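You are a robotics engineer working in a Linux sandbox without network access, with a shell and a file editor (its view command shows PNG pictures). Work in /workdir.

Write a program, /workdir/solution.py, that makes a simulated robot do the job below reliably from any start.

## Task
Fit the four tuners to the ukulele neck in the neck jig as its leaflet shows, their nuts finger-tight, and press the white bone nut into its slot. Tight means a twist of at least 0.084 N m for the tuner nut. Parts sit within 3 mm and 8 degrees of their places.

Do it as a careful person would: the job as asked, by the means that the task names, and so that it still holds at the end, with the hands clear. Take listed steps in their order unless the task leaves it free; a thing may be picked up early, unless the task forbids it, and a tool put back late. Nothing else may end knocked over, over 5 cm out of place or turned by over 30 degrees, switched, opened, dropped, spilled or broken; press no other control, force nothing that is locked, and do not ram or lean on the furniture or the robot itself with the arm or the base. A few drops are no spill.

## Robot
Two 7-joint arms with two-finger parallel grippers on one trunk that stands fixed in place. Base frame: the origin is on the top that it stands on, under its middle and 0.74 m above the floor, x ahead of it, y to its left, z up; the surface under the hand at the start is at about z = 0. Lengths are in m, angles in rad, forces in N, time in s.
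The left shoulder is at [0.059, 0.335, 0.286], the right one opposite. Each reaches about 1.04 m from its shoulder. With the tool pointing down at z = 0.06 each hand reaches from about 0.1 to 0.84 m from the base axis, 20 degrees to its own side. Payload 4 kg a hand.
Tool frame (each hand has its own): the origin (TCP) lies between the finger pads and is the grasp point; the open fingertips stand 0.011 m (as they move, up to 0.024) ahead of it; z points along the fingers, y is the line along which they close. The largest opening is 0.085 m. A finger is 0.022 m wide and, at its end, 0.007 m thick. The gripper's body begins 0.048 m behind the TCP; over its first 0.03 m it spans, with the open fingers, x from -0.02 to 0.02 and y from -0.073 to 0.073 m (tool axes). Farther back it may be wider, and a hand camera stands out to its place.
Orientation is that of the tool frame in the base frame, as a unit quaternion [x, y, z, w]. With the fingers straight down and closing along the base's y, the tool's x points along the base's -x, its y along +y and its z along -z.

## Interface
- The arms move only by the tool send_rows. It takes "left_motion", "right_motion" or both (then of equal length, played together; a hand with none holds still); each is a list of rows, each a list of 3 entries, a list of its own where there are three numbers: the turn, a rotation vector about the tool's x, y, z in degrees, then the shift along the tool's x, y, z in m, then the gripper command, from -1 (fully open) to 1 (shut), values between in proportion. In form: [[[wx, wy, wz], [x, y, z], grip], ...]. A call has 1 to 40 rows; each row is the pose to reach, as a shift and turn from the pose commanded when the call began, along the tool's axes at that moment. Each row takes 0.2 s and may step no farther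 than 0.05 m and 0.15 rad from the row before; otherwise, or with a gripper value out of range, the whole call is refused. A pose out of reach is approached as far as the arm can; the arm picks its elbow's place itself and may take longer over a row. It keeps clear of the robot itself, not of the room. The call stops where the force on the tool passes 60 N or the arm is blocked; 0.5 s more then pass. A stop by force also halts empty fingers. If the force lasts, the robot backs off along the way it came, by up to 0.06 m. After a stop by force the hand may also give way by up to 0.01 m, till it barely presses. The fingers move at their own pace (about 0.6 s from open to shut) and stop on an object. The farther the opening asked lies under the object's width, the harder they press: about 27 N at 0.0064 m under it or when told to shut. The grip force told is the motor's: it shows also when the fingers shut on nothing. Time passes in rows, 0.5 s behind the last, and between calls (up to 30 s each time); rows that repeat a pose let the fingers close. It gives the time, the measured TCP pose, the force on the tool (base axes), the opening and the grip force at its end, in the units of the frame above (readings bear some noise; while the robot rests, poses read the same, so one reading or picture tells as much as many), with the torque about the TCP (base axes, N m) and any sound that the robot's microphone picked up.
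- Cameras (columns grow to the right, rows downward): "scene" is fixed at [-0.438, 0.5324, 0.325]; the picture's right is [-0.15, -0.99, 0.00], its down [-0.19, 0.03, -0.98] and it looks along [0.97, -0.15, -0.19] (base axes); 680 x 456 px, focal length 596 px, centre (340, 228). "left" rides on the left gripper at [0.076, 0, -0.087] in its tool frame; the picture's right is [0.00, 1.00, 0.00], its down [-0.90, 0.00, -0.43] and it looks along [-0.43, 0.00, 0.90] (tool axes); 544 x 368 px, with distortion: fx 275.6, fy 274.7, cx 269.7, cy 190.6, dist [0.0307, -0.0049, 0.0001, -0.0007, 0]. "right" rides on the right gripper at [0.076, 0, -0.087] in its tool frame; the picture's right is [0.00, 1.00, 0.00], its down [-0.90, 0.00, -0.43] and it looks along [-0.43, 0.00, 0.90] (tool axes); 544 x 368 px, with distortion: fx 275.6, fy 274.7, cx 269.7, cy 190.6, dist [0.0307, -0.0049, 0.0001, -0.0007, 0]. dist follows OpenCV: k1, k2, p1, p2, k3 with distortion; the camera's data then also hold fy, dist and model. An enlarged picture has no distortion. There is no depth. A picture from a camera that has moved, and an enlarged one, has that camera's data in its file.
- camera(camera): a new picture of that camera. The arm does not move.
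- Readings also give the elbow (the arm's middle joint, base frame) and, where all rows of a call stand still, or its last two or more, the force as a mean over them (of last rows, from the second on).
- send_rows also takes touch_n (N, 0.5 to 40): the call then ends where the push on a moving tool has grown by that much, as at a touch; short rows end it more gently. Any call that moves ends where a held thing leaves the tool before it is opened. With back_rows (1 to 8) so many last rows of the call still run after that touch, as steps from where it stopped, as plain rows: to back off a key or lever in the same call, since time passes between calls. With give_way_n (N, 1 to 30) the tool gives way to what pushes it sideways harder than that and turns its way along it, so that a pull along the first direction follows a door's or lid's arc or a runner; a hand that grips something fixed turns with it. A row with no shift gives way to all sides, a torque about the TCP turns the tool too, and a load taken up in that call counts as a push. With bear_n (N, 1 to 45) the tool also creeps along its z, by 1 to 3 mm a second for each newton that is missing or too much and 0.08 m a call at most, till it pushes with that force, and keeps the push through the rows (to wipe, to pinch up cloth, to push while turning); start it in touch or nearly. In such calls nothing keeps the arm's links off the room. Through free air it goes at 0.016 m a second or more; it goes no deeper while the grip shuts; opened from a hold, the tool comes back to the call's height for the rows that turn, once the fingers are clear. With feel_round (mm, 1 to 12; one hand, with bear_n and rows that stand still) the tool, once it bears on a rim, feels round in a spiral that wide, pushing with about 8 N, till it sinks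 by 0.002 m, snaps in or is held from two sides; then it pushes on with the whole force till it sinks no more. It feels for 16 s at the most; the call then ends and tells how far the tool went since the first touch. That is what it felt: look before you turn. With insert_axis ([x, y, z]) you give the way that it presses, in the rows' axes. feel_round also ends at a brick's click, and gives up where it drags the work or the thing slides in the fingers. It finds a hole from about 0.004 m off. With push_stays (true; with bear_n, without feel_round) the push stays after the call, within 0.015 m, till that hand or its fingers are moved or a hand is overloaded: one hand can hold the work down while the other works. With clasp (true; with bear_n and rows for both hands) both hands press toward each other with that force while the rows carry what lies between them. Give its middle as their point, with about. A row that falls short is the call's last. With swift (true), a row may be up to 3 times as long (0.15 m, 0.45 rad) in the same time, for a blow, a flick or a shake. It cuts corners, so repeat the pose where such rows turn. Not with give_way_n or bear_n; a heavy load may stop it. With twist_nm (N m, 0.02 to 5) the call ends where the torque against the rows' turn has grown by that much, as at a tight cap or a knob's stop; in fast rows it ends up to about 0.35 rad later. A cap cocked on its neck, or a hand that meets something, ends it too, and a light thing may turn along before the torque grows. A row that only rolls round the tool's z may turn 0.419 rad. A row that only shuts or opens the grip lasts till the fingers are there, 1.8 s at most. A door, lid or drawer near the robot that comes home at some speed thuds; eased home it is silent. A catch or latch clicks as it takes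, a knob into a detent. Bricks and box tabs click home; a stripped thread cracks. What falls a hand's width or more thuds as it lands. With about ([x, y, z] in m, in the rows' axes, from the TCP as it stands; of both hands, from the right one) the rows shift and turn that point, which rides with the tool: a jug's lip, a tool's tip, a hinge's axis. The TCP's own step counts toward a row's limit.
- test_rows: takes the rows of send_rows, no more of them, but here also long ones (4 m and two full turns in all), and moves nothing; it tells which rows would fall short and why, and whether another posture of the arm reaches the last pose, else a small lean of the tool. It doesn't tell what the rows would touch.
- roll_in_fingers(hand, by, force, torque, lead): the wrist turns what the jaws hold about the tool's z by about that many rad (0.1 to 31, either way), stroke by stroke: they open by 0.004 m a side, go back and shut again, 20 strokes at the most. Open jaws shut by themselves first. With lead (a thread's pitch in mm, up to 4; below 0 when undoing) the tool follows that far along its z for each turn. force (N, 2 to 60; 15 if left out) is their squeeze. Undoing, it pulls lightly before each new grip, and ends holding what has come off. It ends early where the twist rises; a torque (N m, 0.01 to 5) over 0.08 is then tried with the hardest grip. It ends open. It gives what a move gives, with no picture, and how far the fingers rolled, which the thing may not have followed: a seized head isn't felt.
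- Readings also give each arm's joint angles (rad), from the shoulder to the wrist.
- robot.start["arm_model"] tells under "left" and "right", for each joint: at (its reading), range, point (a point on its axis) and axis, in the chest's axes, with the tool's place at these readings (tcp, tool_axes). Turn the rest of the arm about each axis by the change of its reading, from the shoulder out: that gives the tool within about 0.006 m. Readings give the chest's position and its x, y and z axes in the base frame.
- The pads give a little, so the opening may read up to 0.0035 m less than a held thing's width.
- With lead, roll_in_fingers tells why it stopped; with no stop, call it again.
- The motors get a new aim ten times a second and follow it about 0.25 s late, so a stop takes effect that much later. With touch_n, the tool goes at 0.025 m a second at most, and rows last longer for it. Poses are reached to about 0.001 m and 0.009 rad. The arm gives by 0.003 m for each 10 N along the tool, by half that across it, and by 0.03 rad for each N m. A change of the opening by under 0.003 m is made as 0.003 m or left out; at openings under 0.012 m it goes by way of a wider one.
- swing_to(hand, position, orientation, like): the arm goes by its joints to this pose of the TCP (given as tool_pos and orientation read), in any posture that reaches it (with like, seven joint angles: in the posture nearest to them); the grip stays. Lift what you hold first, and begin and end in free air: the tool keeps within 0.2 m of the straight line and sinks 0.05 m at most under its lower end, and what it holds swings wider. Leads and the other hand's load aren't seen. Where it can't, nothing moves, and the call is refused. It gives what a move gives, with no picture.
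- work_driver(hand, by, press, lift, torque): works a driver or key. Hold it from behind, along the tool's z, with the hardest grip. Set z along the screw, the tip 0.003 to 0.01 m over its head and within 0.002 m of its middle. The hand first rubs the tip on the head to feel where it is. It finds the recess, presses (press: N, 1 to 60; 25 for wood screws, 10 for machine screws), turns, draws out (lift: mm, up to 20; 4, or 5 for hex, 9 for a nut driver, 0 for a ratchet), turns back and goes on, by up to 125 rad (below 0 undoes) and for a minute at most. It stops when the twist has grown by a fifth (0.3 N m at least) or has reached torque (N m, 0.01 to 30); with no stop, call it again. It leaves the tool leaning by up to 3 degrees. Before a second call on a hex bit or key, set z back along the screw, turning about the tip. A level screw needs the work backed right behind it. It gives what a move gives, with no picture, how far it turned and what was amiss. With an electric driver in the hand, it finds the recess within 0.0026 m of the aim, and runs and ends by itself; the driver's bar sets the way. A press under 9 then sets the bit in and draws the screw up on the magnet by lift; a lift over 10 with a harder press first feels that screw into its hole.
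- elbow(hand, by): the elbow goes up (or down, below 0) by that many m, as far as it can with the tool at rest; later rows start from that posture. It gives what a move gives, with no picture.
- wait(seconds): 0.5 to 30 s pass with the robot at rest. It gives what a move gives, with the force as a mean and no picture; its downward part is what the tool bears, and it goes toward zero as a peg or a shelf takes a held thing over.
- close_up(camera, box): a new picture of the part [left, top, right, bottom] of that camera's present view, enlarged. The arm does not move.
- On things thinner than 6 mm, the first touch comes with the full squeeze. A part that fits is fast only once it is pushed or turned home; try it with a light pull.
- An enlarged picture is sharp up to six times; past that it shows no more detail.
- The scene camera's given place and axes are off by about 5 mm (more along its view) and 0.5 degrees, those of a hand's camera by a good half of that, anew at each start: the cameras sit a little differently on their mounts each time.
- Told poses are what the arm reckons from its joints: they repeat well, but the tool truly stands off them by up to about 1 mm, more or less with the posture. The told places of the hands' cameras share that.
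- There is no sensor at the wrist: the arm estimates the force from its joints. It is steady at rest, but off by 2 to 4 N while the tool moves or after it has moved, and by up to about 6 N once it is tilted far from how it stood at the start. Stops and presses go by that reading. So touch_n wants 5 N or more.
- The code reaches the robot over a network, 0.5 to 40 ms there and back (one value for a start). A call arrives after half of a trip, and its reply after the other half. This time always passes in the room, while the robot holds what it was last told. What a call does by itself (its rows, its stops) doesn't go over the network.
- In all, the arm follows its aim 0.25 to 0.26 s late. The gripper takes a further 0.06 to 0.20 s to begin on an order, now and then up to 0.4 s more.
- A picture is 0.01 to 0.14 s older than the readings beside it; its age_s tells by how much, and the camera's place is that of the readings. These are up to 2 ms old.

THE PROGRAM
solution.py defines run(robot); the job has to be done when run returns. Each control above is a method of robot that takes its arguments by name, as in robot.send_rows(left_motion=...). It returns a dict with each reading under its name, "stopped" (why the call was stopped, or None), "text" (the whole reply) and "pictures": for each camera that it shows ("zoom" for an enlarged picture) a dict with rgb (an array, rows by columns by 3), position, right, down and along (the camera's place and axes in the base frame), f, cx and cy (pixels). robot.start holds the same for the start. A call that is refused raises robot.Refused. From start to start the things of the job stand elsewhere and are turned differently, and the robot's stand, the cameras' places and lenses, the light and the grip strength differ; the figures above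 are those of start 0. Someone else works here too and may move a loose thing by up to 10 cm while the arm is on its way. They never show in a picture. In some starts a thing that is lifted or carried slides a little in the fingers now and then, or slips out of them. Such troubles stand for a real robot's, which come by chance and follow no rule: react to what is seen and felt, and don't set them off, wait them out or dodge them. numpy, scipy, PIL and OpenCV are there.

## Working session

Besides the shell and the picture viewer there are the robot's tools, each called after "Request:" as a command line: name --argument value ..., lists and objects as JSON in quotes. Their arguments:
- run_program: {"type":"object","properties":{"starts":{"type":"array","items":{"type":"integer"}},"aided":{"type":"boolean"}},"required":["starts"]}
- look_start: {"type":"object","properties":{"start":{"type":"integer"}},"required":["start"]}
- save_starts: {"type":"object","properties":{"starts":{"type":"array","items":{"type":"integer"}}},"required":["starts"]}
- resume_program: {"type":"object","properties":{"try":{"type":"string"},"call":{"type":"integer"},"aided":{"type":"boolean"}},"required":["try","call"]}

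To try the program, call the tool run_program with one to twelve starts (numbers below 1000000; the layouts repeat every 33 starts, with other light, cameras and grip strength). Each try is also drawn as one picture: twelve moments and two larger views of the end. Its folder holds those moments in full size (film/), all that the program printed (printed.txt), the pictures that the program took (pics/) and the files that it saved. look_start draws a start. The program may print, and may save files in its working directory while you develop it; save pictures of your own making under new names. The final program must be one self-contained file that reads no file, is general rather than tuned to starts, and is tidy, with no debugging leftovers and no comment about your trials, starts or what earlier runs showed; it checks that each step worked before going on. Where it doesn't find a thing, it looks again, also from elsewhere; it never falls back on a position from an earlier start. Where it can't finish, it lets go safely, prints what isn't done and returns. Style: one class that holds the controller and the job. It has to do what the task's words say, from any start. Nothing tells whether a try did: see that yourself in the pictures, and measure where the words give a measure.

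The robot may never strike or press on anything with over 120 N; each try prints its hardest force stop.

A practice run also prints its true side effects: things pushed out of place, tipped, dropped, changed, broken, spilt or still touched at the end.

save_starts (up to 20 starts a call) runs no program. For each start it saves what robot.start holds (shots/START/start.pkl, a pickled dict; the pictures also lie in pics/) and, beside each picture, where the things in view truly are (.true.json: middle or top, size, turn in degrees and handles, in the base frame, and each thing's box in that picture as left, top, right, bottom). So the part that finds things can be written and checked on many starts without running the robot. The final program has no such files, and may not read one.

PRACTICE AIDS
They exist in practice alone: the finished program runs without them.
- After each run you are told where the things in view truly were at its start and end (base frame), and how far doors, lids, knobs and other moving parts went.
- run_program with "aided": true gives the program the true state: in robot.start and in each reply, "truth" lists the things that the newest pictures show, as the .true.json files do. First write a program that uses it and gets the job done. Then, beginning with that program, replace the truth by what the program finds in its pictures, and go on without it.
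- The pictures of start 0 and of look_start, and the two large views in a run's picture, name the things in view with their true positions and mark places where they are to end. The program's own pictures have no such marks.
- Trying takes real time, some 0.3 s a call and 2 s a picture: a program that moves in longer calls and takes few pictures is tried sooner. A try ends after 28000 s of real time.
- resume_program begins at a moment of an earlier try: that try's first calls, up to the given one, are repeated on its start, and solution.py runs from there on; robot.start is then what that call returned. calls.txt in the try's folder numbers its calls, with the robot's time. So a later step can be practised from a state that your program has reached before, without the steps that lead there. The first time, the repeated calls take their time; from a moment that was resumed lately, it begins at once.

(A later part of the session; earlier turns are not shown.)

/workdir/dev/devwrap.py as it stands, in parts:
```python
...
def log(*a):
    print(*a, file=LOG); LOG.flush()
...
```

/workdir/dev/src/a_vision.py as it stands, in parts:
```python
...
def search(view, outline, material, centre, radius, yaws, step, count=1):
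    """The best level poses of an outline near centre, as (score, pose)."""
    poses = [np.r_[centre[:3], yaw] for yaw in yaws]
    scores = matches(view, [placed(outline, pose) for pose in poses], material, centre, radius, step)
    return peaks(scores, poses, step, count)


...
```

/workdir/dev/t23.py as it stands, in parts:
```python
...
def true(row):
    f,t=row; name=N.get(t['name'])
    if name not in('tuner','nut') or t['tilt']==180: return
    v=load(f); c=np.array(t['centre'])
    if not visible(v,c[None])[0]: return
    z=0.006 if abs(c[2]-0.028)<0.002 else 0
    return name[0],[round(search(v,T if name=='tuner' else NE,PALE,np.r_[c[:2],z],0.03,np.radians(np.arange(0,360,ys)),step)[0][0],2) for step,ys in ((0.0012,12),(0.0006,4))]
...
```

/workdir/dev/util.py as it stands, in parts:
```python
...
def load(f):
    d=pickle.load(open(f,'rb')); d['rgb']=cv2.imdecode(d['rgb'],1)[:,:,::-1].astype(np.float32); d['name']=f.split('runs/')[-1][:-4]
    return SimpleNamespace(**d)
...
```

```bash
cd /workdir; awk '/^#261 /,/^#325 /' runs/029_start63/log.txt | grep -v swing | sed -e 's/q\[[^]]*\]//' | cut -c1-230
```

```text
#261 picture v0261_pinpoint_washer
#262 t469.6 send_ r n3  p[0.3242, 0.1232, 0.0921] F[0.4, -1.2, -0.1] T w0.0706 f0  
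washer 0.91 [ 0.3254  0.1239  0.0362  0.      0.0656 -0.0088]
pinpoint washer True [0.3252 0.1233 0.036  0.    ] [ 0.3255  0.124   0.0359  0.      0.     -0.    ] 
grasp right washer [0.3246 0.124  0.0622] z axis [-0.3429  0.     -0.9394] offset [-9.8429  0.     24.4044]
#263 t473.2 send_ r n1  p[0.3242, 0.1243, 0.0872] F[0.4, -1.2, 1.1] T w0.0250 f0  
#264 t475.1 send_ r n7 {'touch_n': 7.0} p[0.3243, 0.1242, 0.0621] F[-3.1, -3.0, 3.0] T[0.17, -0.23, 0.08] w0.0250 f0  
#265 t476.1 send_ r n1  p[0.3247, 0.1235, 0.0621] F[-1.4, -4.7, 6.0] T w0.0195 f1  
#266 t477.9 send_ r n1  p[0.3259, 0.1258, 0.0642] F[-1.6, 0.6, 0.5] T w0.0129 f0  stopped in row 1 (right hand): the held thing left the tool; the commanded pose is now the measured one
#267 t478.6 send_ r n1  p[0.3244, 0.1238, 0.065] F[0.2, -0.4, -0.6] T w0.0129 f0  
#268 t479.5 send_ r n1  p[0.3247, 0.1238, 0.0661] F[1.6, 0.0, -0.9] T w0.0242 f0  
#269 t480.2 send_ r n1  p[0.3243, 0.1238, 0.0919] F[0.0, -1.7, -2.2] T w0.0242 f0  
grasped False
#270 t481.7 send_ r n1  p[0.3243, 0.1239, 0.0918] F[0.2, -1.6, -2.3] T w0.0706 f0  
   truth {'name': 'brass tuner washer', 'centre': [0.326, 0.123, 0.037], 'yaw': 15.0, 'tilt': 180, 'foot_top_z': [0.036, 0.038]} rel tcp [-19.0701   0.941   51.6985]
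#272 picture v0272_pinpoint_washer
#273 t496.2 send_ r n3  p[0.2566, 0.1637, 0.092] F[1.1, 0.0, -0.5] T w0.0706 f0  
#274 picture v0274_pinpoint_washer
#275 t497.5 send_ r n3  p[0.3262, 0.1231, 0.0917] F[0.1, 0.9, -2.1] T w0.0706 f0  
washer 0.95 [ 0.3259  0.1234  0.0361  0.      0.0388 -0.0472]
pinpoint washer True [ 0.3255  0.124   0.0359  0.      0.     -0.    ] [ 0.3259  0.1234  0.0359  0.      0.     -0.    ] 
grasp right washer [0.3266 0.123  0.0622] z axis [ 0.297  -0.1714 -0.9394] offset [-9.8429 -0.     24.4044]
#276 t500.6 send_ r n1  p[0.3268, 0.1226, 0.087] F[-1.4, 0.5, -0.3] T w0.0254 f0  
#277 t502.5 send_ r n7 {'touch_n': 7.0} p[0.3267, 0.1233, 0.062] F[-2.4, -1.6, 5.1] T[0.0, -0.23, -0.01] w0.0254 f0  
#278 t503.5 send_ r n1  p[0.3265, 0.1236, 0.0623] F[-2.6, 0.0, 5.0] T w0.0175 f1  
#279 t505.4 send_ r n1  p[0.3266, 0.125, 0.0639] F[0.7, -1.6, 1.5] T w0.0129 f0  stopped in row 1 (right hand): the held thing left the tool; the commanded pose is now the measured one
#280 t506.1 send_ r n1  p[0.3267, 0.1223, 0.065] F[-0.4, 1.2, 2.1] T w0.0129 f0  
#281 t507.0 send_ r n1  p[0.3268, 0.1226, 0.0661] F[-1.1, 0.2, 0.0] T w0.0242 f0  
#282 t507.8 send_ r n1  p[0.3266, 0.1224, 0.0924] F[1.4, -1.1, -1.9] T w0.0242 f0  
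grasped False
#283 t509.2 send_ r n1  p[0.3263, 0.1227, 0.0921] F[1.1, -1.0, -1.5] T w0.0694 f0  
   truth {'name': 'brass tuner washer', 'centre': [0.325, 0.123, 0.037], 'yaw': 17.0, 'tilt': 180, 'foot_top_z': [0.036, 0.038]} rel tcp [-20.8576   1.1206  51.4724]
#285 picture v0285_pinpoint_washer
#286 t511.6 send_ r n3  p[0.2489, 0.1436, 0.0919] F[-0.9, -0.7, 0.5] T w0.0694 f0  
#287 picture v0287_pinpoint_washer
#288 t512.8 send_ r n3  p[0.3269, 0.123, 0.0923] F[1.2, 0.2, -0.5] T w0.0694 f0  
washer 0.91 [ 0.3258  0.1233  0.0364 -0.      0.0902 -0.0158]
pinpoint washer True [ 0.3259  0.1234  0.0359  0.      0.     -0.    ] [ 0.3257  0.1233  0.0359 -0.      0.     -0.    ] 
grasp right washer [0.3265 0.1231 0.0622] z axis [ 0.3261 -0.106  -0.9394] offset [-9.8429 -0.     24.4044]
#289 t515.7 send_ r n1  p[0.3265, 0.1234, 0.0867] F[0.5, -0.4, -1.2] T w0.0250 f0  
#290 t517.9 send_ r n7 {'touch_n': 7.0} p[0.3263, 0.1237, 0.062] F[-1.8, 0.1, 1.9] T[0.1, -0.16, 0.02] w0.0250 f0  stopped in row 7 (right hand): the force on the tool changed by as much as was asked; the commanded pose now lies o
#291 t518.8 send_ r n1  p[0.3264, 0.1239, 0.0622] F[-0.6, 1.5, 2.0] T w0.0187 f0  
#292 t519.8 send_ r n1  p[0.3258, 0.123, 0.0636] F[-0.4, 1.3, 2.8] T w0.0133 f1  
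#293 t520.5 send_ r n1  p[0.3269, 0.1224, 0.0654] F[-0.5, 1.1, -0.7] T w0.0129 f0  
#294 t521.6 send_ r n1  p[0.3269, 0.1227, 0.0662] F[-0.2, 0.6, -0.3] T w0.0238 f0  
#295 t522.4 send_ r n1  p[0.327, 0.1226, 0.0916] F[0.2, -0.3, -1.6] T w0.0238 f0  
grasped False
#296 t523.7 send_ r n1  p[0.3269, 0.1227, 0.0919] F[-0.2, 0.7, -1.4] T w0.0706 f0  
   truth {'name': 'brass tuner washer', 'centre': [0.326, 0.123, 0.037], 'yaw': 17.0, 'tilt': 180, 'foot_top_z': [0.036, 0.038]} rel tcp [-18.6956   0.2436  51.2994]
#298 picture v0298_pinpoint_washer
#299 t526.6 send_ r n3  p[0.2573, 0.1626, 0.0921] F[-0.1, 0.0, -0.4] T w0.0706 f0  
#300 picture v0300_pinpoint_washer
#301 t527.8 send_ r n3  p[0.3267, 0.1228, 0.0917] F[-0.3, 0.2, -1.2] T w0.0706 f0  
washer 0.97 [ 0.3261  0.1229  0.0363  0.     -0.021  -0.027 ]
pinpoint washer True [ 0.3257  0.1233  0.0359 -0.      0.     -0.    ] [ 0.326   0.123   0.0359  0.     -0.     -0.    ] 
grasp right washer [0.3267 0.1225 0.0622] z axis [ 0.2774 -0.2016 -0.9394] offset [-9.8429 -0.     24.4044]
#302 t530.7 send_ r n1  p[0.3271, 0.1225, 0.0866] F[-0.4, 0.9, 0.8] T w0.0257 f0  
#303 t532.6 send_ r n7 {'touch_n': 7.0} p[0.327, 0.1226, 0.0622] F[-1.8, -2.4, 4.9] T[0.28, -0.23, 0.02] w0.0254 f0  
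#304 t533.6 send_ r n1  p[0.3273, 0.1233, 0.0623] F[-0.8, -2.7, 5.7] T w0.0175 f1  
#305 t535.3 send_ r n1  p[0.326, 0.1242, 0.0638] F[-0.3, -1.9, 1.5] T w0.0129 f0  stopped in row 1 (right hand): the held thing left the tool; the commanded pose is now the measured one
#306 t536.1 send_ r n1  p[0.3268, 0.1226, 0.0661] F[0.9, 0.1, -1.0] T w0.0129 f0  
#307 t537.0 send_ r n1  p[0.3268, 0.1226, 0.0661] F[0.9, 0.1, -1.0] T w0.0242 f0  
#308 t537.7 send_ r n1  p[0.3272, 0.1219, 0.0932] F[0.7, 0.1, 1.5] T w0.0242 f0  
grasped False
#309 t539.1 send_ r n1  p[0.3272, 0.122, 0.0927] F[0.7, 0.1, 1.5] T w0.0706 f0  
   truth {'name': 'brass tuner washer', 'centre': [0.328, 0.126, 0.037], 'yaw': 19.0, 'tilt': 180, 'foot_top_z': [0.036, 0.038]} rel tcp [-21.8232   3.4591  50.7886]
#311 picture v0311_pinpoint_washer
#312 t553.6 send_ r n3  p[0.4047, 0.123, 0.0919] F[-0.5, -0.2, 0.6] T w0.0706 f0  
#313 picture v0313_pinpoint_washer
#314 t554.8 send_ r n3  p[0.3248, 0.123, 0.0923] F[-2.6, -0.6, -0.5] T w0.0706 f0  
washer 0.88 [ 0.3271  0.126   0.0361  0.      0.0716 -0.0356]
pinpoint washer True [ 0.326   0.123   0.0359  0.     -0.     -0.    ] [ 0.3271  0.1261  0.0359  0.      0.     -0.    ] 
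grasp right washer [0.3263 0.1261 0.0622] z axis [-0.341   0.0358 -0.9394] offset [-9.8429 -0.     24.4044]
#315 t557.2 send_ r n1  p[0.3262, 0.1264, 0.0863] F[0.0, -2.2, -1.0] T w0.0254 f0  
#316 t559.1 send_ r n7 {'touch_n': 7.0} p[0.327, 0.1263, 0.062] F[-1.8, -2.7, 4.2] T[0.01, -0.24, 0.08] w0.0254 f0  
#317 t560.1 send_ r n1  p[0.3274, 0.1267, 0.0623] F[-0.9, -1.7, 5.3] T w0.0175 f0  
#318 t561.5 send_ r n1  p[0.3273, 0.1261, 0.0624] F[0.0, -2.9, 7.6] T w0.0144 f4  
#319 t562.4 send_ r n1  p[0.3253, 0.1264, 0.0638] F[0.5, -0.6, -0.7] T w0.0144 f3  
#320 t563.4 send_ r n1  p[0.3254, 0.1264, 0.0642] F[-1.4, -0.6, 0.9] T w0.0144 f30  
#321 t564.3 send_ r n2  p[0.3253, 0.1259, 0.0917] F[1.0, 0.7, -1.3] T w0.0144 f31  
grasped True
EV got 103 [35. -7.]
EV drop washer 34 -19
#323 t566.1 send_ r n1  p[0.3387, 0.1249, 0.0917] F[0.2, -2.0, 0.5] T w0.0281 f0  
PUT BACK washer
#324 t567.3 send_ r n1  p[0.3386, 0.1248, 0.0917] F[0.1, -2.0, 0.6] T w0.0242 f0  
#325 t568.5 send_ r n3  p[0.3391, 0.1253, 0.1703] F[-1.4, -0.9, 0.2] T w0.0846 f0  
```

```bash
cd /workdir; ls dev/*.py | tr '\n' ' '; ls runs | sed 's/_start.*//' | uniq -c | tr '\n' ' '; head -c 1500 dev/m8.py
```

```text
dev/an.py dev/base.py dev/build.py dev/cal0.py dev/cal1.py dev/core0.py dev/devwrap.py dev/dr.py dev/e1.py dev/e2.py dev/e3.py dev/ed.py dev/full.py dev/geo1.py dev/geo2.py dev/geo3.py dev/m1.py dev/m10.py dev/m2.py dev/m3.py dev/m4.py dev/m5.py dev/m6.py dev/m7.py dev/m8.py dev/m9.py dev/mont.py dev/names.py dev/part.py dev/quick.py dev/s1.py dev/s2.py dev/s3.py dev/sol.py dev/t1.py dev/t10.py dev/t11.py dev/t12.py dev/t13.py dev/t14.py dev/t15.py dev/t16.py dev/t17.py dev/t18.py dev/t19.py dev/t2.py dev/t20.py dev/t21.py dev/t22.py dev/t23.py dev/t24.py dev/t25.py dev/t26.py dev/t27.py dev/t28.py dev/t3.py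 dev/t4.py dev/t5.py dev/t6.py dev/t7.py dev/t8.py dev/t9.py dev/table.py dev/truth.py dev/util.py dev/v0.py dev/w0.py dev/w1.py       1 002       1 004       1 005       1 006       4 007       8 008       3 009       4 010       1 011       3 012       1 013       4 014       1 015       1 016       1 017       1 018       1 019       1 020       1 021       1 022       1 023      12 024       1 025       4 026       4 027      12 028       4 029 def run(robot):
    d = make(robot); d.jig = np.array([0.3196, 0.0903, -0.0004, 1.5713]); h = 'left'
    d.park('right'); d.active = 'left'; d.fingers(h, 0.03)
    d.travel(h, np.array([0.0, 0.17, 0.15]), tool_down(0.0))
    rng = np.random.default_rng(0); out = []
    for k in range(1100):
        r, b = rng.uniform(0.05, 0.17), rng.uniform(-0.6, 3.4)
        yaw = rng.uniform(-np.pi, np.pi); lean = rng.uniform(-0.4, 0.4); cant = rng.choice([0, 0.09, -0.09]); z = rng.choice([0.026, 0.06, 0.092, 0.15, 0.25])
        p = np.array([*(r * heading(b) - [0.02, 0, 0])[:2], z]); a = tool_down(yaw, lean) @ turn([cant, 0, 0])
        if np.linalg.norm(p - WRIST * a[:, 2] - d.shoulder[h]) < 0.26: continue
        start, tool = d.aim[h]
        o = robot.test_rows(left_motion=[[np.degrees(turn_of(tool.T @ a)).tolist(), (tool.T @ (p - start)).tolist(), d.grip[h]]])
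        out.append((p, a, o['text'], d.joints_for(h, p, a)))
    pickle.dump((out, d.joints('right')), open('tests.pkl', 'wb'))
```

```bash
cd /workdir; for f in m3 m4 m5 m6 m7; do echo "--- $f"; head -c 1700 dev/$f.py; done; grep -l "flat" runs/0[012]*/log.txt | head
```

```text
--- m3
def run(robot):
    d = make(robot)
    for x, y in POSTS[:2]:
        d.fit_tuner(x, y)
--- m4
def run(robot):
    d = make(robot); h = 'left'
    def rest(): return ' / '.join(l for l in d.now['text'].split('\n') if not l.startswith(('left_', 'right_', 'chest', 'truth')))
    # bone: light pull, press, light pull
    p, a = d.aim[h]
    seat = np.array([0.3202, 0.0623, 0.0699])
    def pull():
        d.spread(h, 0.016); d.move(h, seat + 0.01 * UP); d.move(h, seat, step=0.003); d.fingers(h, 0)
        for k in range(1, 5):
            d.move(h, seat + 0.0015 * k * UP); d.now = d.robot.wait(seconds=0.5)
        d.look(h, spot(d.jig, 73, 0, 42), 0.05)
        d.move(h, seat - 0.002 * UP, step=0.002, touch_n=5); d.fingers(h, 0.016); d.move(h, seat + 0.015 * UP)
    pull()
    d.fingers(h, 0)
    d.move(h, seat + 0.008 * UP)
    for k in range(13):
        d.aim[h] = (seat + (0.008 - 0.001 * k) * UP, d.aim[h][1])
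        d.robot._r.send_rows
        d.now = d.robot.send_rows(left_motion=[[[0, 0, 0], [0, 0, 0.001], 1.0]] * 4)
    d.look(h, spot(d.jig, 73, 0, 42), 0.05)
    d.aim[h] = (seat - 0.005 * UP, d.aim[h][1]); d.move(h, seat + 0.015 * UP)
    d.look(h, spot(d.jig, 73, 0, 42), 0.05)
    pull()
    # nut
    d.rise(h)
    q = [0.54, 0.75, -0.56, 1.79, 0.53, 0.75, 1.0]
    axes = tool_down(bearing(-d.forward(h, q)[1][:, 0])); p = np.array([0.3405, -0.0342, 0.0632])
    d.travel(h, above(p), axes); d.spread(h, 0.021); d.move(h, p + 0.01 * UP); d.move(h, p, step=0.003, touch_n=6)
    d.look(h, spot(d.jig, -24, -20, 42), 0.022)
    for torque in (0.12, 0.12, 0.16):
        d.order(h, "roll_in_fingers", d.aim[h], dict(hand=h, by=6, force=20, torque=torque, lead=1.25))
        log(rest())
        d.look(h, spot(d.jig, -24, -20, 42), 0.022)
    d.spread(h, 0.021); d.rise--- m5
def run(robot):
    d = make(robot); h = 'left'
    def true_washer(near):
        d.look(h, np.array([*near[:2], 0.01]), 0.04)
        t = min((t for t in d.robot.truth if 'washer' in t['name']), key=lambda t: gap(t['centre'], near))
        return np.array(t['centre']), t['tilt']
    near = np.array([0.397, -0.173, 0.006])
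    d.fingers(h, 0.07)
    d.travel(h, above(near), tool_down(1.57))
    d.rack = np.array([0.3992, -0.0997, 0, 1.572])
    seat = d.seat('washer', POSTS[0])
    for widths, bear, lean in (((0.0215, 0.0185, 0.0152), 0, 0), ((0.0,), 15, 0), ((0.019, 0.013), 25, 0), ((0.0,), 35, 0), ((0.019, 0.013), 0, 0.35), ((0.0,), 15, 0.35)):
        near, tilt = true_washer(near)
        log('==== TRY', widths, bear, lean, near, tilt)
        thing = SimpleNamespace(name='washer', pose=np.r_[near[:2], 0.006, 0, 0, 0], score=1)
        d.known = [t for t in d.known if gap(t.pose, near) > 0.012]
        way = d.easiest([w for w in d.grasps(thing, seat) if w.hand == h])
        position, axes = way.held.origin
        if lean:
            sense = np.sign((near - position) @ axes[:, 0]) or 1
            for s in (1, -1):
                a = axes @ turn([0, s * lean, 0])
                if (a[:, 0] * sense)[2] < 0: break
            axes = a
            corner = axes @ [0.011 * sense, 0, fingertip(0.02)]
            position = np.r_[near[:2], 0.006] - corner
        d.travel(h, above(position), axes)
        d.spread(h, 0.025); d.move(h, position + 0.01 * UP)
        d.move(h, position - 0.003 * UP, step=0.004, touch_n=TOUCH)
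        if bear: d.play(h, [d.aim[h]] * 8, bear_n=bear)
        for w in widths:
            if bear:
                d.spread(h, w); d.play(h, [d--- m6
def run(robot):
    d = make(robot); h = 'right'; S = SimpleNamespace(near=np.array([0.303, -0.03, 0.0]), yaw=0)
    def locate(r=0.06):
        v = d.look(h, S.near, r)
        t = min((t for t in d.robot.truth if 'washer' in t['name']), key=lambda t: gap(t['centre'], S.near))
        z = t['centre'][2] - 0.001; S.yaw = t['yaw']
        val, sh = fit([v], lambda p, view: washer_edges(np.r_[p, z], np.eye(3), view), t['centre'][:2], [0.002] * 2, BRASS_OR_GLARE, (8, 4, 2))
        S.near = np.r_[val, z]; return t
    d.fingers(h, 0.05); d.travel(h, above(S.near), tool_down(0.0, -0.35))
    for lean, off, widths, phase in TRIALS:
        d.move(h, np.r_[S.near[:2], 0.06], tool_down(bearing(-d.aim[h][1][:, 0]), -lean)); t = locate()
        if t['tilt'] or S.near[2] > 0.001 or gap(S.near, [0.303, -0.03]) > 0.06: log('RESULT gone', t); break
        axes = tool_down(np.radians(wrap(S.yaw + phase, 45)), -lean)
        corner = S.near + off * MM * heading(bearing(-axes[:, 0]))
        position = corner - axes @ [-0.011, 0, fingertip(0.016)]
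        d.spread(h, 0.025); d.move(h, position + 0.006 * UP, axes)
        d.move(h, position - 0.0025 * UP, step=0.004, touch_n=TOUCH); z0 = d.pose(h)[0][2]; ws = []; locate(0.02); rel = (S.near - d.pose(h)[0] - d.pose(h)[1] @ [-0.011, 0, fingertip(0.016)]) @ turn(UP * bearing(-axes[:, 0])) * 1000
        for w in widths: d.fingers(h, w); ws.append(round(d.width(h) * 1000, 1))
        d.look(h, S.near, 0.02); rise = d.pose(h)[0][2] - z0; f = d.now[h + '_finger_force']
        d.move(h, position + 0.008 * UP); d.look(h, S.near, 0.025)
        t = min((t for t in d.robot.truth if 'washer' in t['name']), key=lambda t: gap(t['centre'], S.near))
--- m7
def run(robot):
    d = make(robot); d.jig = np.array([0.3196, 0.0903, -0.0004, 1.5713]); h = 'left'
    d.park('right'); d.active = 'left'; d.fingers(h, 0.03)
    d.travel(h, np.array([0.24, -0.12, 0.092]), tool_down(-2.0))
    rng = np.random.default_rng(0); out = []
    foot = d.shoulder['right']
    for k in range(420):
        if k < 300:
            r, b = rng.uniform(0.075, 0.15), rng.uniform(0.3, 2.2); c = foot
        else:
            r, b = rng.uniform(0.07, 0.14), rng.uniform(-1.9, 1.5); c = d.chest
        yaw = rng.uniform(-np.pi, np.pi); lean = rng.uniform(-0.4, 0.4); cant = rng.choice([0, 0.09, -0.09]); z = rng.choice([0.026, 0.092])
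        p = np.array([*(c + r * heading(b))[:2], z]); a = tool_down(yaw, lean) @ turn([cant, 0, 0])
        if not -0.035 < d.clearance(p, a) < 0.04 and k % 4: continue
        start, tool = d.aim[h]
        o = robot.test_rows(left_motion=[[np.degrees(turn_of(tool.T @ a)).tolist(), (tool.T @ (p - start)).tolist(), d.grip[h]]])
        out.append((p, a, o['text'], d.joints_for(h, p, a)))
        if len(out) < 4: log({k: v for k, v in o.items() if k != 'pictures'})
    pickle.dump((out, d.joints('right')), open('tests.pkl', 'wb'))
```

```bash
cd /workdir; tail -c 900 dev/m6.py; for d in runs/01[5-9]* runs/02[0-3]*; do echo "== $d"; grep -E "RESULT|==== TRY" $d/log.txt | cut -c1-170 | head -40; done
```

```text
16)]) @ turn(UP * bearing(-axes[:, 0])) * 1000
        for w in widths: d.fingers(h, w); ws.append(round(d.width(h) * 1000, 1))
        d.look(h, S.near, 0.02); rise = d.pose(h)[0][2] - z0; f = d.now[h + '_finger_force']
        d.move(h, position + 0.008 * UP); d.look(h, S.near, 0.025)
        t = min((t for t in d.robot.truth if 'washer' in t['name']), key=lambda t: gap(t['centre'], S.near))
        log('RESULT lean', lean, 'off', off, 'phase', phase, 'yaw', S.yaw, '->', t['yaw'], 'rel', rel.round(1), 'w', ws, 'f %.0f rise %.1f' % (f, rise * 1000), 'LIFTED' if t['centre'][2] > 0.004 else 'no', 'tilt', t['tilt'], 'w', d.width(h))
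        d.move(h, position + 0.0005 * UP); d.fingers(h, 0.04); d.aim[h] = d.pose(h)
G = (0.019, 0.013)
TRIALS = [(0, 11, G, phase) for phase in (22.5, 0, 11, 33)] + [(lean, off, G, phase) for lean in (0.1, 0.25, 0.45) for off in (3, 5) for phase in (0, 9, 36)]
== runs/015_start23
==== TRY (0.019, 0.0135) 0.0 [ 0.401 -0.108  0.007] 0
==== TRY (0.0135,) 0.0 [ 0.402 -0.108  0.007] 0
==== TRY (0.019, 0.012) 0.0 [ 0.404 -0.108  0.007] 0
==== TRY (0.0105,) 0.0 [ 0.408 -0.107  0.007] 0
==== TRY (0.019, 0.0135) 0.001 [ 0.407 -0.107  0.007] 0
== runs/016_start23
==== TRY (0.0215, 0.0185, 0.0152) 0 0 [ 0.397 -0.173  0.007] 0
==== TRY (0.0,) 15 0 [ 0.397 -0.173  0.007] 0
==== TRY (0.019, 0.013) 25 0 [ 0.397 -0.175  0.007] 0
==== TRY (0.0,) 35 0 [ 0.395 -0.171  0.007] 0
==== TRY (0.019, 0.013) 0 0.35 [ 0.404 -0.171  0.007] 0
==== TRY (0.0,) 15 0.35 [ 0.405 -0.171  0.007] 0
== runs/017_start23
== runs/018_start23
== runs/019_start23
RESULT lean 0.35 off 0 phase 0 cmd (0.019, 0.013) w [18.0, 12.9] f 0 rise 1.9 no tilt 0 w 0.0129
RESULT lean 0.35 off 0 phase 22.5 cmd (0.019, 0.013) w [19.2, 14.4] f 3 rise 0.4 LIFTED tilt 0 w 0.0144
RESULT lean 0.35 off 2 phase 0 cmd (0.019, 0.013) w [17.1, 14.1] f 4 rise 0.4 no tilt 0 w 0.012
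RESULT lean 0.35 off 2 phase 22.5 cmd (0.019, 0.013) w [18.0, 14.4] f 5 rise 0.4 LIFTED tilt 0 w 0.0144
RESULT lean 0.35 off -2 phase 0 cmd (0.019, 0.013) w [18.0, 13.2] f 2 rise 0.2 no tilt 0 w 0.012
RESULT lean 0.35 off -2 phase 22.5 cmd (0.019, 0.013) w [17.1, 14.4] f 3 rise 0.2 LIFTED tilt 0 w 0.0147
RESULT lean 0.6 off 0 phase 0 cmd (0.019, 0.013) w [17.7, 15.3] f 6 rise 0.4 no tilt 0 w 0.0132
RESULT lean 0.6 off 0 phase 22.5 cmd (0.019, 0.013) w [18.9, 14.7] f 4 rise 0.1 LIFTED tilt 0 w 0.0147
RESULT lean 0.6 off 2 phase 0 cmd (0.019, 0.013) w [18.0, 13.2] f 0 rise 0.3 no tilt 0 w 0.0129
RESULT lean 0.6 off 2 phase 22.5 cmd (0.019, 0.013) w [18.9, 14.7] f 3 rise 0.4 LIFTED tilt 0 w 0.0147
RESULT lean 0.6 off -2 phase 0 cmd (0.019, 0.013) w [19.5, 12.9] f 4 rise 1.0 no tilt 0 w 0.0105
RESULT lean 0.6 off -2 phase 22.5 cmd (0.019, 0.013) w [17.1, 14.7] f 3 rise 0.3 LIFTED tilt 0 w 0.0147
RESULT lean 0.15 off 0 phase 0 cmd (0.019, 0.013) w [19.2, 11.7] f 1 rise 1.5 no tilt 0 w 0.0111
RESULT lean 0.15 off 0 phase 22.5 cmd (0.019, 0.013) w [18.9, 14.4] f 7 rise 0.3 LIFTED tilt 0 w 0.0144
RESULT lean 0.78 off 0 phase 0 cmd (0.019, 0.013) w [19.5, 12.3] f 6 rise 0.3 no tilt 0 w 0.0132
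RESULT lean 0.78 off 0 phase 22.5 cmd (0.019, 0.013) w [17.7, 14.7] f 9 rise 0.3 LIFTED tilt 0 w 0.0147
RESULT lean 0.35 off 0 phase 0 cmd (0.019, 0.013, 0.0) w [18.0, 12.9, 0.0] f 20 rise 1.6 LIFTED tilt 0 w 0.0
RESULT lean 0.35 off 0 phase 22.5 cmd (0.019, 0.013, 0.0) w [17.7, 14.7, 14.4] f 24 rise 0.3 LIFTED tilt 0 w 0.0144
RESULT lean 0.6 off 0 phase 0 cmd (0.019, 0.013, 0.0) w [18.0, 13.2, 0.0] f 18 rise 0.6 LIFTED tilt 0 w 0.0
RESULT lean 0.6 off 0 phase 22.5 cmd (0.019, 0.013, 0.0) w [17.7, 14.7, 14.7] f 24 rise 0.3 LIFTED tilt 0 w 0.0147
== runs/020_start23
RESULT lean 0.35 off 0 phase 4 yaw -165.0 -> -165.0 cmd (0.019, 0.013) w [18.0, 14.1] f 3 rise 0.8 no tilt 0 w 0.0123
RESULT lean 0.35 off 0 phase 8 yaw -164.0 -> -168.0 cmd (0.019, 0.013) w [18.0, 14.7] f 3 rise 0.4 no tilt 0 w 0.0129
RESULT lean 0.35 off 0 phase 12 yaw -168.0 -> -169.0 cmd (0.019, 0.013) w [19.2, 13.2] f 0 rise 1.2 no tilt 0 w 0.0129
RESULT lean 0.35 off 0 phase 16 yaw -169.0 -> -172.0 cmd (0.019, 0.013) w [19.5, 14.7] f 3 rise 0.4 LIFTED tilt 0 w 0.0147
RESULT lean 0.35 off 0 phase 19 yaw -172.0 -> -172.0 cmd (0.019, 0.013) w [19.2, 14.4] f 3 rise 0.4 LIFTED tilt 0 w 0.0144
RESULT lean 0.35 off 0 phase 26 yaw -172.0 -> -172.0 cmd (0.019, 0.013) w [18.0, 14.7] f 3 rise 0.4 no tilt 0 w 0.0129
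RESULT lean 0.35 off 0 phase 29 yaw -171.0 -> -169.0 cmd (0.019, 0.013) w [18.0, 14.7] f 4 rise 0.4 no tilt 0 w 0.0
RESULT lean 0.35 off 0 phase 33 yaw -169.0 -> -168.0 cmd (0.019, 0.013) w [18.0, 14.7] f 5 rise 0.2 no tilt 0 w 0.012
RESULT lean 0.35 off 0 phase 37 yaw -168.0 -> -165.0 cmd (0.019, 0.013) w [18.0, 14.7] f 5 rise 0.5 no tilt 0 w 0.0129
RESULT lean 0.35 off 0 phase 41 yaw -165.0 -> -160.0 cmd (0.019, 0.013) w [17.7, 14.7] f 4 rise 0.6 no tilt 0 w 0.012
RESULT lean 0.35 off 1.5 phase 4 yaw -159.0 -> -160.0 cmd (0.019, 0.013) w [19.2, 9.9] f 1 rise 1.5 no tilt 0 w 0.0123
RESULT lean 0.35 off 1.5 phase 8 yaw -160.0 -> -161.0 cmd (0.019, 0.013) w [18.3, 14.4] f 3 rise 0.2 no tilt 0 w 0.0129
RESULT lean 0.35 off 1.5 phase 12 yaw -161.0 -> -162.0 cmd (0.019, 0.013) w [19.5, 13.2] f 0 rise 1.3 no tilt 0 w 0.0129
RESULT lean 0.35 off 1.5 phase 16 yaw -162.0 -> -164.0 cmd (0.019, 0.013) w [18.0, 14.7] f 2 rise 0.3 LIFTED tilt 0 w 0.0144
RESULT lean 0.35 off 1.5 phase 19 yaw -164.0 -> -165.0 cmd (0.019, 0.013) w [18.3, 14.7] f 6 rise 0.4 LIFTED tilt 1 w 0.0147
RESULT lean 0.35 off 1.5 phase 26 yaw -165.0 -> -165.0 cmd (0.019, 0.013) w [19.2, 14.4] f 2 rise 0.4 LIFTED tilt 0 w 0.0144
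RESULT lean 0.35 off 1.5 phase 29 yaw -165.0 -> -162.0 cmd (0.019, 0.013) w [18.0, 14.4] f 6 rise 0.4 LIFTED tilt 0 w 0.0144
RESULT lean 0.35 off 1.5 phase 33 yaw -162.0 -> -162.0 cmd (0.019, 0.013) w [17.7, 14.4] f 3 rise 0.4 no tilt 0 w 0.0129
RESULT lean 0.35 off 1.5 phase 37 yaw -162.0 -> -163.0 cmd (0.019, 0.013) w [17.7, 13.5] f 3 rise 0.7 no tilt 0 w 0.0117
RESULT lean 0.35 off 1.5 phase 41 yaw -164.0 -> -164.0 cmd (0.019, 0.013) w [16.5, 14.4] f 4 rise 0.5 no tilt 0 w 0.0123
RESULT lean 0.6 off 1 phase 4 yaw -164.0 -> -165.0 cmd (0.019, 0.013) w [18.0, 12.9] f 0 rise 1.8 no tilt 0 w 0.0129
RESULT lean 0.6 off 1 phase 8 yaw -165.0 -> -164.0 cmd (0.019, 0.013) w [17.1, 12.9] f 0 rise 1.7 no tilt 0 w 0.0129
RESULT lean 0.6 off 1 phase 12 yaw -165.0 -> -168.0 cmd (0.019, 0.013) w [18.9, 14.7] f 2 rise 0.4 no tilt 0 w 0.0132
RESULT lean 0.6 off 1 phase 16 yaw -168.0 -> -169.0 cmd (0.019, 0.013) w [19.2, 14.7] f 4 rise 0.3 LIFTED tilt 0 w 0.0147
RESULT lean 0.6 off 1 phase 29 yaw -169.0 -> -172.0 cmd (0.019, 0.013) w [18.0, 14.4] f 2 rise 0.1 no tilt 0 w 0.0129
RESULT lean 0.6 off 1 phase 33 yaw -172.0 -> -173.0 cmd (0.019, 0.013) w [17.7, 13.5] f 4 rise 0.2 no tilt 0 w 0.0117
RESULT lean 0.6 off 1 phase 37 yaw -173.0 -> -173.0 cmd (0.019, 0.013) w [17.7, 13.2] f 0 rise 1.8 no tilt 0 w 0.0132
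RESULT lean 0.6 off 1 phase 41 yaw -173.0 -> -175.0 cmd (0.019, 0.013) w [19.5, 13.2] f 1 rise 0.7 no tilt 0 w 0.0123
== runs/021_start23
RESULT lean 0 off 11 phase 22.5 yaw -165.0 -> -165.0 rel [-9.7 -0.7  0.4] w [17.7, 12.3] f 1 rise 1.5 no tilt 0 w 0.0117
RESULT lean 0 off 11 phase 0 yaw -165.0 -> -165.0 rel [-10.7   0.3   0.4] w [19.5, 13.2] f 0 rise 1.7 no tilt 0 w 0.0135
RESULT lean 0 off 11 phase 11 yaw -162.0 -> -162.0 rel [-10.5  -0.4   0.4] w [19.2, 12.0] f 2 rise 1.7 no tilt 0 w 0.0111
RESULT lean 0 off 11 phase 33 yaw -162.0 -> -162.0 rel [-10.5  -0.7   0.2] w [19.2, 13.5] f 1 rise 1.4 no tilt 0 w 0.0132
RESULT lean 0.1 off 3 phase 0 yaw -162.0 -> -162.0 rel [-2.7  0.4  0.5] w [18.0, 12.9] f 5 rise 1.2 no tilt 0 w 0.0108
RESULT lean 0.1 off 3 phase 9 yaw -162.0 -> -164.0 rel [-2.3 -0.4  0.6] w [19.2, 12.0] f 1 rise 1.4 no tilt 0 w 0.0141
RESULT lean 0.1 off 3 phase 36 yaw -165.0 -> -164.0 rel [-1.7 -0.5  0.4] w [17.7, 15.3] f 6 rise 0.4 no tilt 0 w 0.0117
RESULT lean 0.1 off 5 phase 0 yaw -164.0 -> -164.0 rel [-4.6  0.1  0.2] w [18.0, 12.0] f 2 rise 1.0 no tilt 0 w 0.0141
RESULT lean 0.1 off 5 phase 9 yaw -164.0 -> -166.0 rel [-4.2  1.2  0.6] w [17.1, 12.9] f 0 rise 1.5 no tilt 0 w 0.0123
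RESULT lean 0.1 off 5 phase 36 yaw -166.0 -> -165.0 rel [-4.9 -0.4  0.5] w [17.7, 12.9] f 0 rise 1.6 no tilt 0 w 0.0129
RESULT lean 0.25 off 3 phase 0 yaw -165.0 -> -166.0 rel [-3.5 -0.2  0.2] w [18.9, 11.7] f 1 rise 1.2 no tilt 0 w 0.0141
RESULT lean 0.25 off 3 phase 9 yaw -166.0 -> -165.0 rel [-3.4 -0.3  0.3] w [18.0, 12.9] f 4 rise 0.7 no tilt 0 w 0.0111
RESULT lean 0.25 off 3 phase 36 yaw -165.0 -> -166.0 rel [-1.7 -0.4  0.3] w [19.2, 11.7] f 2 rise 1.3 no tilt 0 w 0.0141
RESULT lean 0.25 off 5 phase 0 yaw -166.0 -> -166.0 rel [-4.  -0.5  0.3] w [18.0, 13.2] f 3 rise 0.4 no tilt 0 w 0.012
RESULT lean 0.25 off 5 phase 9 yaw -166.0 -> -166.0 rel [-4.8  0.   0.1] w [19.2, 13.2] f 1 rise 0.5 no tilt 0 w 0.0132
RESULT lean 0.25 off 5 phase 36 yaw -166.0 -> -166.0 rel [-4.6 -0.3  0.3] w [19.2, 13.5] f 0 rise 0.5 no tilt 0 w 0.0132
RESULT lean 0.45 off 3 phase 0 yaw -166.0 -> -166.0 rel [-2.8 -0.3  0.3] w [18.0, 12.9] f 3 rise 0.6 no tilt 0 w 0.0111
RESULT lean 0.45 off 3 phase 9 yaw -166.0 -> -165.0 rel [-3.3  0.2  0.2] w [17.7, 12.9] f 3 rise 0.4 no tilt 0 w 0.0117
RESULT lean 0.45 off 3 phase 36 yaw -165.0 -> -166.0 rel [-3.2 -0.5  0.2] w [17.7, 13.5] f 3 rise 0.5 no tilt 0 w 0.0117
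RESULT lean 0.45 off 5 phase 0 yaw -166.0 -> -165.0 rel [-3.1 -0.7  0.2] w [19.2, 12.0] f 0 rise 0.5 no tilt 0 w 0.0123
RESULT lean 0.45 off 5 phase 9 yaw -165.0 -> -162.0 rel [-5.3 -0.2  0.1] w [19.2, 13.2] f 0 rise 0.3 no tilt 0 w 0.0132
RESULT lean 0.45 off 5 phase 36 yaw -162.0 -> -162.0 rel [-5.1 -0.4  0.1] w [19.5, 13.2] f 0 rise 0.4 no tilt 0 w 0.0132
== runs/022_start23
== runs/023_start23
```

```bash
cd /workdir; python3 - <<'E'
import re,glob
for f in sorted(glob.glob('runs/028*/log.txt')):
    L=open(f).read().split('\n'); out=[]
    for i,l in enumerate(L):
        if l.startswith('grasp ') and ' washer ' in l:
            ws=[]
            for m in L[i+1:i+12]:
                if m.startswith('grasped'): ws.append(m[8]); break
                k=re.search(r'w(0\.\d+) f(\d+)',m)
                if k: ws.append('%.1f/%s'%(float(k.group(1))*1000,k.group(2)))
            out.append(' '.join(ws[2:]))
    print(f[5:16],' | '.join(out[:5]))
E
grep -h "truth.*washer" runs/029_start63/log.txt | head -2; python3 - <<'E'
import json,glob
for t in json.load(open(glob.glob('/workdir/shots/0/pics/*scene*true.json')[0])).get('things',[]) if isinstance(json.load(open(glob.glob('/workdir/shots/0/pics/*scene*true.json')[0])),dict) else json.load(open(glob.glob('/workdir/shots/0/pics/*scene*true.json')[0])):
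    if 'washer' in t['name']: print(t); break
E
```

```text
028_start36 19.2/0 15.9/10 15.9/9 15.9/34 15.9/34 T | 18.9/0 15.9/9 15.9/9 15.9/34 15.9/33 T | 19.2/0 15.9/9 15.9/10 15.9/34 15.9/34 T | 19.2/0 15.9/10 15.9/9 15.9/33 15.9/34 T
028_start41 18.8/0 16.0/6 16.0/6 16.0/21 16.0/20 T | 18.8/0 16.0/6 16.0/5 16.0/20 16.0/20 T | 18.8/0 16.0/6 16.0/6 16.0/21 16.0/21 T | 19.6/0 16.0/6 16.0/6 16.0/20 16.0/20 T
028_start44 19.2/0 16.0/12 16.0/12 16.0/42 15.2/38 T | 19.2/0 16.0/12 16.0/12 16.0/42 16.0/41 T | 18.4/0 16.0/11 16.0/10 16.0/42 16.0/42 T | 18.8/0 16.0/12 16.0/12 16.0/42 16.0/42 T
028_start46 19.0/0 15.6/12 15.6/11 15.6/42 15.6/42 T | 19.7/0 16.0/15 16.0/15 16.0/42 16.0/42 T | 19.0/0 16.0/12 16.0/12 16.0/42 16.0/42 T | 19.0/0 16.0/15 16.0/15 16.0/41 16.0/42 T
028_start50 
028_start51 19.2/0 16.0/11 16.0/11 16.0/30 16.0/30 T | 19.6/0 16.0/11 16.0/11 16.0/30 16.0/30 T | 19.6/0 16.0/11 16.0/11 16.0/30 16.0/30 T | 18.4/0 16.0/11 16.0/11 16.0/30 16.0/29 T
028_start52 18.8/0 16.0/8 16.0/8 16.0/27 16.0/26 T | 19.2/0 16.0/8 16.0/7 16.0/26 16.0/26 T | 19.2/0 16.0/8 16.0/8 16.0/26 16.0/26 T | 25.2/0 F | 24.8/0 F
028_start54 18.7/1 14.3/3 13.2/1 24.0/0 24.0/0 F | 18.7/0 16.1/8 16.1/8 16.1/25 16.1/25 T | 18.7/0 16.1/7 16.1/6 16.1/25 16.1/25 T | 19.1/0 14.7/3 14.7/4 14.7/23 14.7/22 T | 18.7/0 13.6/1 13.2/0 24.0/0 24.0/0 F
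028_start59 18.8/0 16.0/12 16.0/12 16.0/41 16.0/42 T | 18.8/0 16.0/12 16.0/11 16.0/42 16.0/42 T | 18.8/0 16.0/12 16.0/11 16.0/42 16.0/42 T | 19.3/0 15.7/11 15.7/12 15.7/42 15.7/42 T
028_start60 18.8/0 16.0/8 16.0/8 16.0/29 16.0/30 T | 19.6/0 16.0/9 16.0/8 16.0/30 16.0/30 T | 19.2/0 16.0/9 16.0/8 16.0/30 16.0/30 T | 19.2/0 16.0/8 15.6/9 15.6/30 15.6/30 T
028_start62 18.6/0 16.0/8 16.0/8 16.0/34 16.0/34 T | 18.6/0 16.0/9 16.0/9 16.0/34 16.0/33 T | 19.4/0 16.0/10 16.0/9 16.0/34 16.0/34 T | 19.8/0 16.0/8 16.0/8 16.0/34 16.0/33 T
028_start63 19.1/0 16.0/9 16.0/9 16.0/31 16.0/30 T | 18.7/0 16.0/9 16.0/9 15.6/31 15.6/31 T | 18.7/0 15.6/7 15.6/7 14.8/30 14.8/30 T | 18.7/0 14.8/5 14.8/4 14.8/28 14.8/27 T
   truth {'name': 'brass tuner washer', 'centre': [0.4, -0.12, 0.015], 'yaw': -90.0, 'tilt': 0, 'foot_top_z': [0.014, 0.016]} rel tcp [-0.098  -1.1233 76.7961]
   truth {'name': 'brass tuner washer', 'centre': [0.34, 0.067, 0.081], 'yaw': -50.0, 'tilt': 1, 'foot_top_z': [0.08, 0.082]} rel tcp [-0.1497 -0.2476 21.5004]
{'name': 'brass tuner washer', 'centre': [0.573, 0.29, 0.015], 'size': [0.016, 0.016, 0.002], 'yaw': -135.0, 'tilt': 0, 'foot_top_z': [0.014, 0.016]}
```

```bash
cd /workdir; awk '/^#428 /,/^#600 /' runs/029_start36/log.txt | grep -E "truth|^grasp|touch_n|w0.01|pinpoint washer" | sed -e 's/q\[[^]]*\]//' -e "s/'name': 'brass tuner washer', //" -e "s/'foot_top_z.*//" -e 's/send_ //' -e 's/T\[[^]]*\]//' | cut -c1-150 | uniq | tail -75
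```

```text
#458 t748.7 l n17 {'touch_n': 7.0} p[0.5989, 0.5214, 0.0259] F[-0.4, 1.9, -0.1]  w0.0000 f24  stopped in row 17 (left hand): the force on the tool cha
#460 t751.3 l n4 {'touch_n': 14.0} p[0.6008, 0.5321, 0.0258] F[-0.7, -2.3, 7.4]  w0.0000 f24  
   truth {'centre': [0.601, 0.531, 0.001], 'yaw': -157.0, 'tilt': 0, 
pinpoint washer True [0.6008 0.5321 0.     0.     0.     0.    ] [ 0.6013  0.531   0.      0.      0.     -0.    ] 
grasp left washer [0.6016 0.5302 0.0263] z axis [ 0.1395 -0.3133 -0.9394] offset [-9.8429 -0.     24.4044]
#470 t765.2 l n16 {'touch_n': 7.0} p[0.6016, 0.5309, 0.0264] F[-2.0, 0.1, 3.9]  w0.0249 f0  
#471 t766.6 l n1  p[0.602, 0.5313, 0.0266] F[-0.3, -0.3, 4.5] T w0.0189 f0  
#472 t767.5 l n1  p[0.6019, 0.5308, 0.0276] F[-1.2, 1.2, 7.1] T w0.0132 f3  
#473 t768.2 l n1  p[0.6015, 0.5297, 0.0283] F[0.7, 1.2, 1.4] T w0.0120 f0  
grasped False
   truth {'centre': [0.602, 0.529, 0.001], 'yaw': -157.0, 'tilt': 0, 
pinpoint washer True [ 0.6013  0.531   0.      0.      0.     -0.    ] [ 0.6017  0.5294  0.     -0.     -0.     -0.    ] 
   truth {'centre': [0.602, 0.529, 0.001], 'yaw': -157.0, 'tilt': 0, 
pinpoint washer True [ 0.6017  0.5294  0.     -0.     -0.     -0.    ] [0.6015 0.5301 0.     0.     0.     0.    ] 
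grasp left washer [0.6017 0.5292 0.0263] z axis [ 0.0713 -0.3354 -0.9394] offset [-9.8429  0.     24.4044]
#491 t795.2 l n16 {'touch_n': 7.0} p[0.6015, 0.5294, 0.0264] F[-0.2, 1.2, 2.8]  w0.0252 f0  
#492 t796.1 l n1  p[0.6016, 0.5297, 0.0267] F[-1.6, 0.5, 4.4] T w0.0171 f0  
#493 t797.0 l n1  p[0.6018, 0.5299, 0.0269] F[-1.3, 0.9, 3.7] T w0.0144 f4  
#494 t797.7 l n1  p[0.6017, 0.5289, 0.0278] F[0.6, 1.8, 0.4] T w0.0129 f0  
grasped False
   truth {'centre': [0.602, 0.528, 0.001], 'yaw': -157.0, 'tilt': 0, 
pinpoint washer True [0.6015 0.5301 0.     0.     0.     0.    ] [ 0.6016  0.5285  0.     -0.      0.     -0.    ] 
   truth {'centre': [0.602, 0.528, 0.001], 'yaw': -157.0, 'tilt': 0, 
pinpoint washer True [ 0.6016  0.5285  0.     -0.      0.     -0.    ] [ 0.6012  0.5286  0.     -0.      0.     -0.    ] 
#511 t825.2 l n17 {'touch_n': 7.0} p[0.6021, 0.5286, 0.0259] F[0.1, 2.3, 0.4]  w0.0000 f24  stopped in row 17 (left hand): the force on the tool chang
#513 t827.8 l n4 {'touch_n': 14.0} p[0.6035, 0.5383, 0.0257] F[-0.8, -1.7, 5.9]  w0.0000 f24  
   truth {'centre': [0.603, 0.536, 0.001], 'yaw': -157.0, 'tilt': 0, 
pinpoint washer True [ 0.6035  0.5383  0.     -0.      0.     -0.    ] [ 0.6036  0.5359  0.     -0.      0.      0.    ] 
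grasp left washer [0.6044 0.5358 0.0263] z axis [ 0.3354 -0.0713 -0.9394] offset [-9.8429 -0.     24.4044]
#523 t843.1 l n16 {'touch_n': 7.0} p[0.6042, 0.5365, 0.0265] F[-0.7, 0.0, 2.8]  w0.0255 f0  
#524 t844.0 l n1  p[0.6045, 0.5365, 0.0268] F[-0.3, 0.3, 4.3] T w0.0177 f0  
#525 t845.5 l n1  p[0.6051, 0.5378, 0.0267] F[0.4, 0.3, 4.1] T w0.0147 f5  
#526 t846.8 l n1  p[0.6047, 0.5351, 0.0282] F[0.2, 2.0, -1.1] T w0.0123 f0  stopped in row 1 (left hand): the held thing left the tool; the commanded 
grasped False
   truth {'centre': [0.604, 0.534, 0.001], 'yaw': -163.0, 'tilt': 0, 
pinpoint washer True [ 0.6036  0.5359  0.     -0.      0.      0.    ] [ 0.6038  0.5349  0.     -0.      0.     -0.    ] 
grasp left washer [0.6046 0.5346 0.0263] z axis [ 0.3261 -0.106  -0.9394] offset [-9.8429  0.     24.4044]
#536 t861.3 l n16 {'touch_n': 7.0} p[0.6046, 0.5333, 0.0265] F[0.2, 1.7, 1.0]  w0.0249 f0  stopped in row 16 (left hand): the force on the tool change
#537 t862.2 l n1  p[0.6042, 0.5344, 0.0269] F[1.0, 2.3, -0.3] T w0.0189 f0  
#538 t863.1 l n1  p[0.6041, 0.5346, 0.0277] F[0.5, 2.6, 1.0] T w0.0135 f2  
#539 t863.8 l n1  p[0.6048, 0.5347, 0.0295] F[1.4, 2.1, -1.7] T w0.0129 f0  
grasped False
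   truth {'centre': [0.604, 0.534, 0.001], 'yaw': -163.0, 'tilt': 0, 
pinpoint washer True [ 0.6038  0.5349  0.     -0.      0.     -0.    ] [ 0.604   0.5349  0.      0.     -0.     -0.    ] 
grasp left washer [0.6049 0.5351 0.0263] z axis [ 0.3354  0.0713 -0.9394] offset [-9.8429  0.     24.4044]
#549 t880.1 l n16 {'touch_n': 7.0} p[0.6053, 0.5357, 0.0266] F[0.3, 1.6, 0.1]  w0.0255 f0  stopped in row 16 (left hand): the force on the tool change
#550 t881.0 l n1  p[0.6046, 0.5352, 0.0269] F[-0.8, 2.4, 0.3] T w0.0195 f0  
#551 t882.1 l n1  p[0.6049, 0.5348, 0.0281] F[-1.5, 1.8, 2.8] T w0.0129 f0  
#552 t882.8 l n1  p[0.6045, 0.5349, 0.0294] F[0.6, 1.4, -1.5] T w0.0129 f0  
grasped False
   truth {'centre': [0.604, 0.534, 0.001], 'yaw': -163.0, 'tilt': 0, 
pinpoint washer True [ 0.604   0.5349  0.      0.     -0.     -0.    ] [0.6043 0.5348 0.     0.     0.     0.    ] 
grasp left washer [0.6051 0.535  0.0263] z axis [ 0.3261  0.106  -0.9394] offset [-9.8429 -0.     24.4044]
#562 t897.1 l n16 {'touch_n': 7.0} p[0.6049, 0.5352, 0.0265] F[-0.7, 0.4, 3.8]  w0.0255 f0  
#563 t898.0 l n1  p[0.6053, 0.5355, 0.0268] F[0.6, -0.3, 4.8] T w0.0177 f0  
#564 t898.9 l n1  p[0.6056, 0.5357, 0.0275] F[-0.2, 0.3, 4.8] T w0.0135 f5  
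#565 t899.6 l n1  p[0.6054, 0.5353, 0.0282] F[0.6, 0.8, 1.5] T w0.0120 f1  
grasped False
   truth {'centre': [0.605, 0.535, 0.001], 'yaw': -163.0, 'tilt': 0, 
pinpoint washer True [0.6043 0.5348 0.     0.     0.     0.    ] [ 0.6045  0.5349  0.      0.      0.     -0.    ] 
grasp left washer [0.6043 0.5341 0.0263] z axis [-0.0713 -0.3354 -0.9394] offset [-9.8429 -0.     24.4044]
#575 t919.0 l n16 {'touch_n': 7.0} p[0.6048, 0.5341, 0.0263] F[-1.0, 0.8, 3.6]  w0.0261 f1  
#576 t919.9 l n1  p[0.6049, 0.5347, 0.0269] F[-1.1, 1.1, 4.4] T w0.0180 f1  
#577 t920.8 l n1  p[0.604, 0.5348, 0.0269] F[-0.2, 1.7, 3.6] T w0.0147 f5  
#578 t921.5 l n1  p[0.6045, 0.5347, 0.028] F[0.3, 1.9, 1.1] T w0.0129 f1  
grasped False
   truth {'name': 'ukulele neck', 'centre': [0.659, 0.49, 0.034], 'yaw': -135.0, 'tilt': 0, 
   truth {'centre': [0.605, 0.534, 0.001], 'yaw': -163.0, 'tilt': 0, 
pinpoint washer True [0.6046 0.5367 0.     0.    ] [ 0.6046  0.5348  0.     -0.     -0.     -0.    ] 
grasp left washer [0.6047 0.534  0.0263] z axis [ 0.0358 -0.341  -0.9394] offset [-9.8429  0.     24.4044]
#591 t950.0 l n16 {'touch_n': 7.0} p[0.6048, 0.5342, 0.0266] F[-0.4, 2.4, 3.2]  w0.0249 f0  
#592 t950.9 l n1  p[0.6056, 0.5344, 0.0268] F[0.7, 1.7, 2.9] T w0.0180 f1  
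#593 t952.0 l n1  p[0.6056, 0.5349, 0.0276] F[1.9, 3.8, 4.0] T w0.0132 f2  
#594 t952.7 l n1  p[0.605, 0.534, 0.0279] F[1.7, 4.3, -0.3] T w0.0123 f0  
grasped False
```

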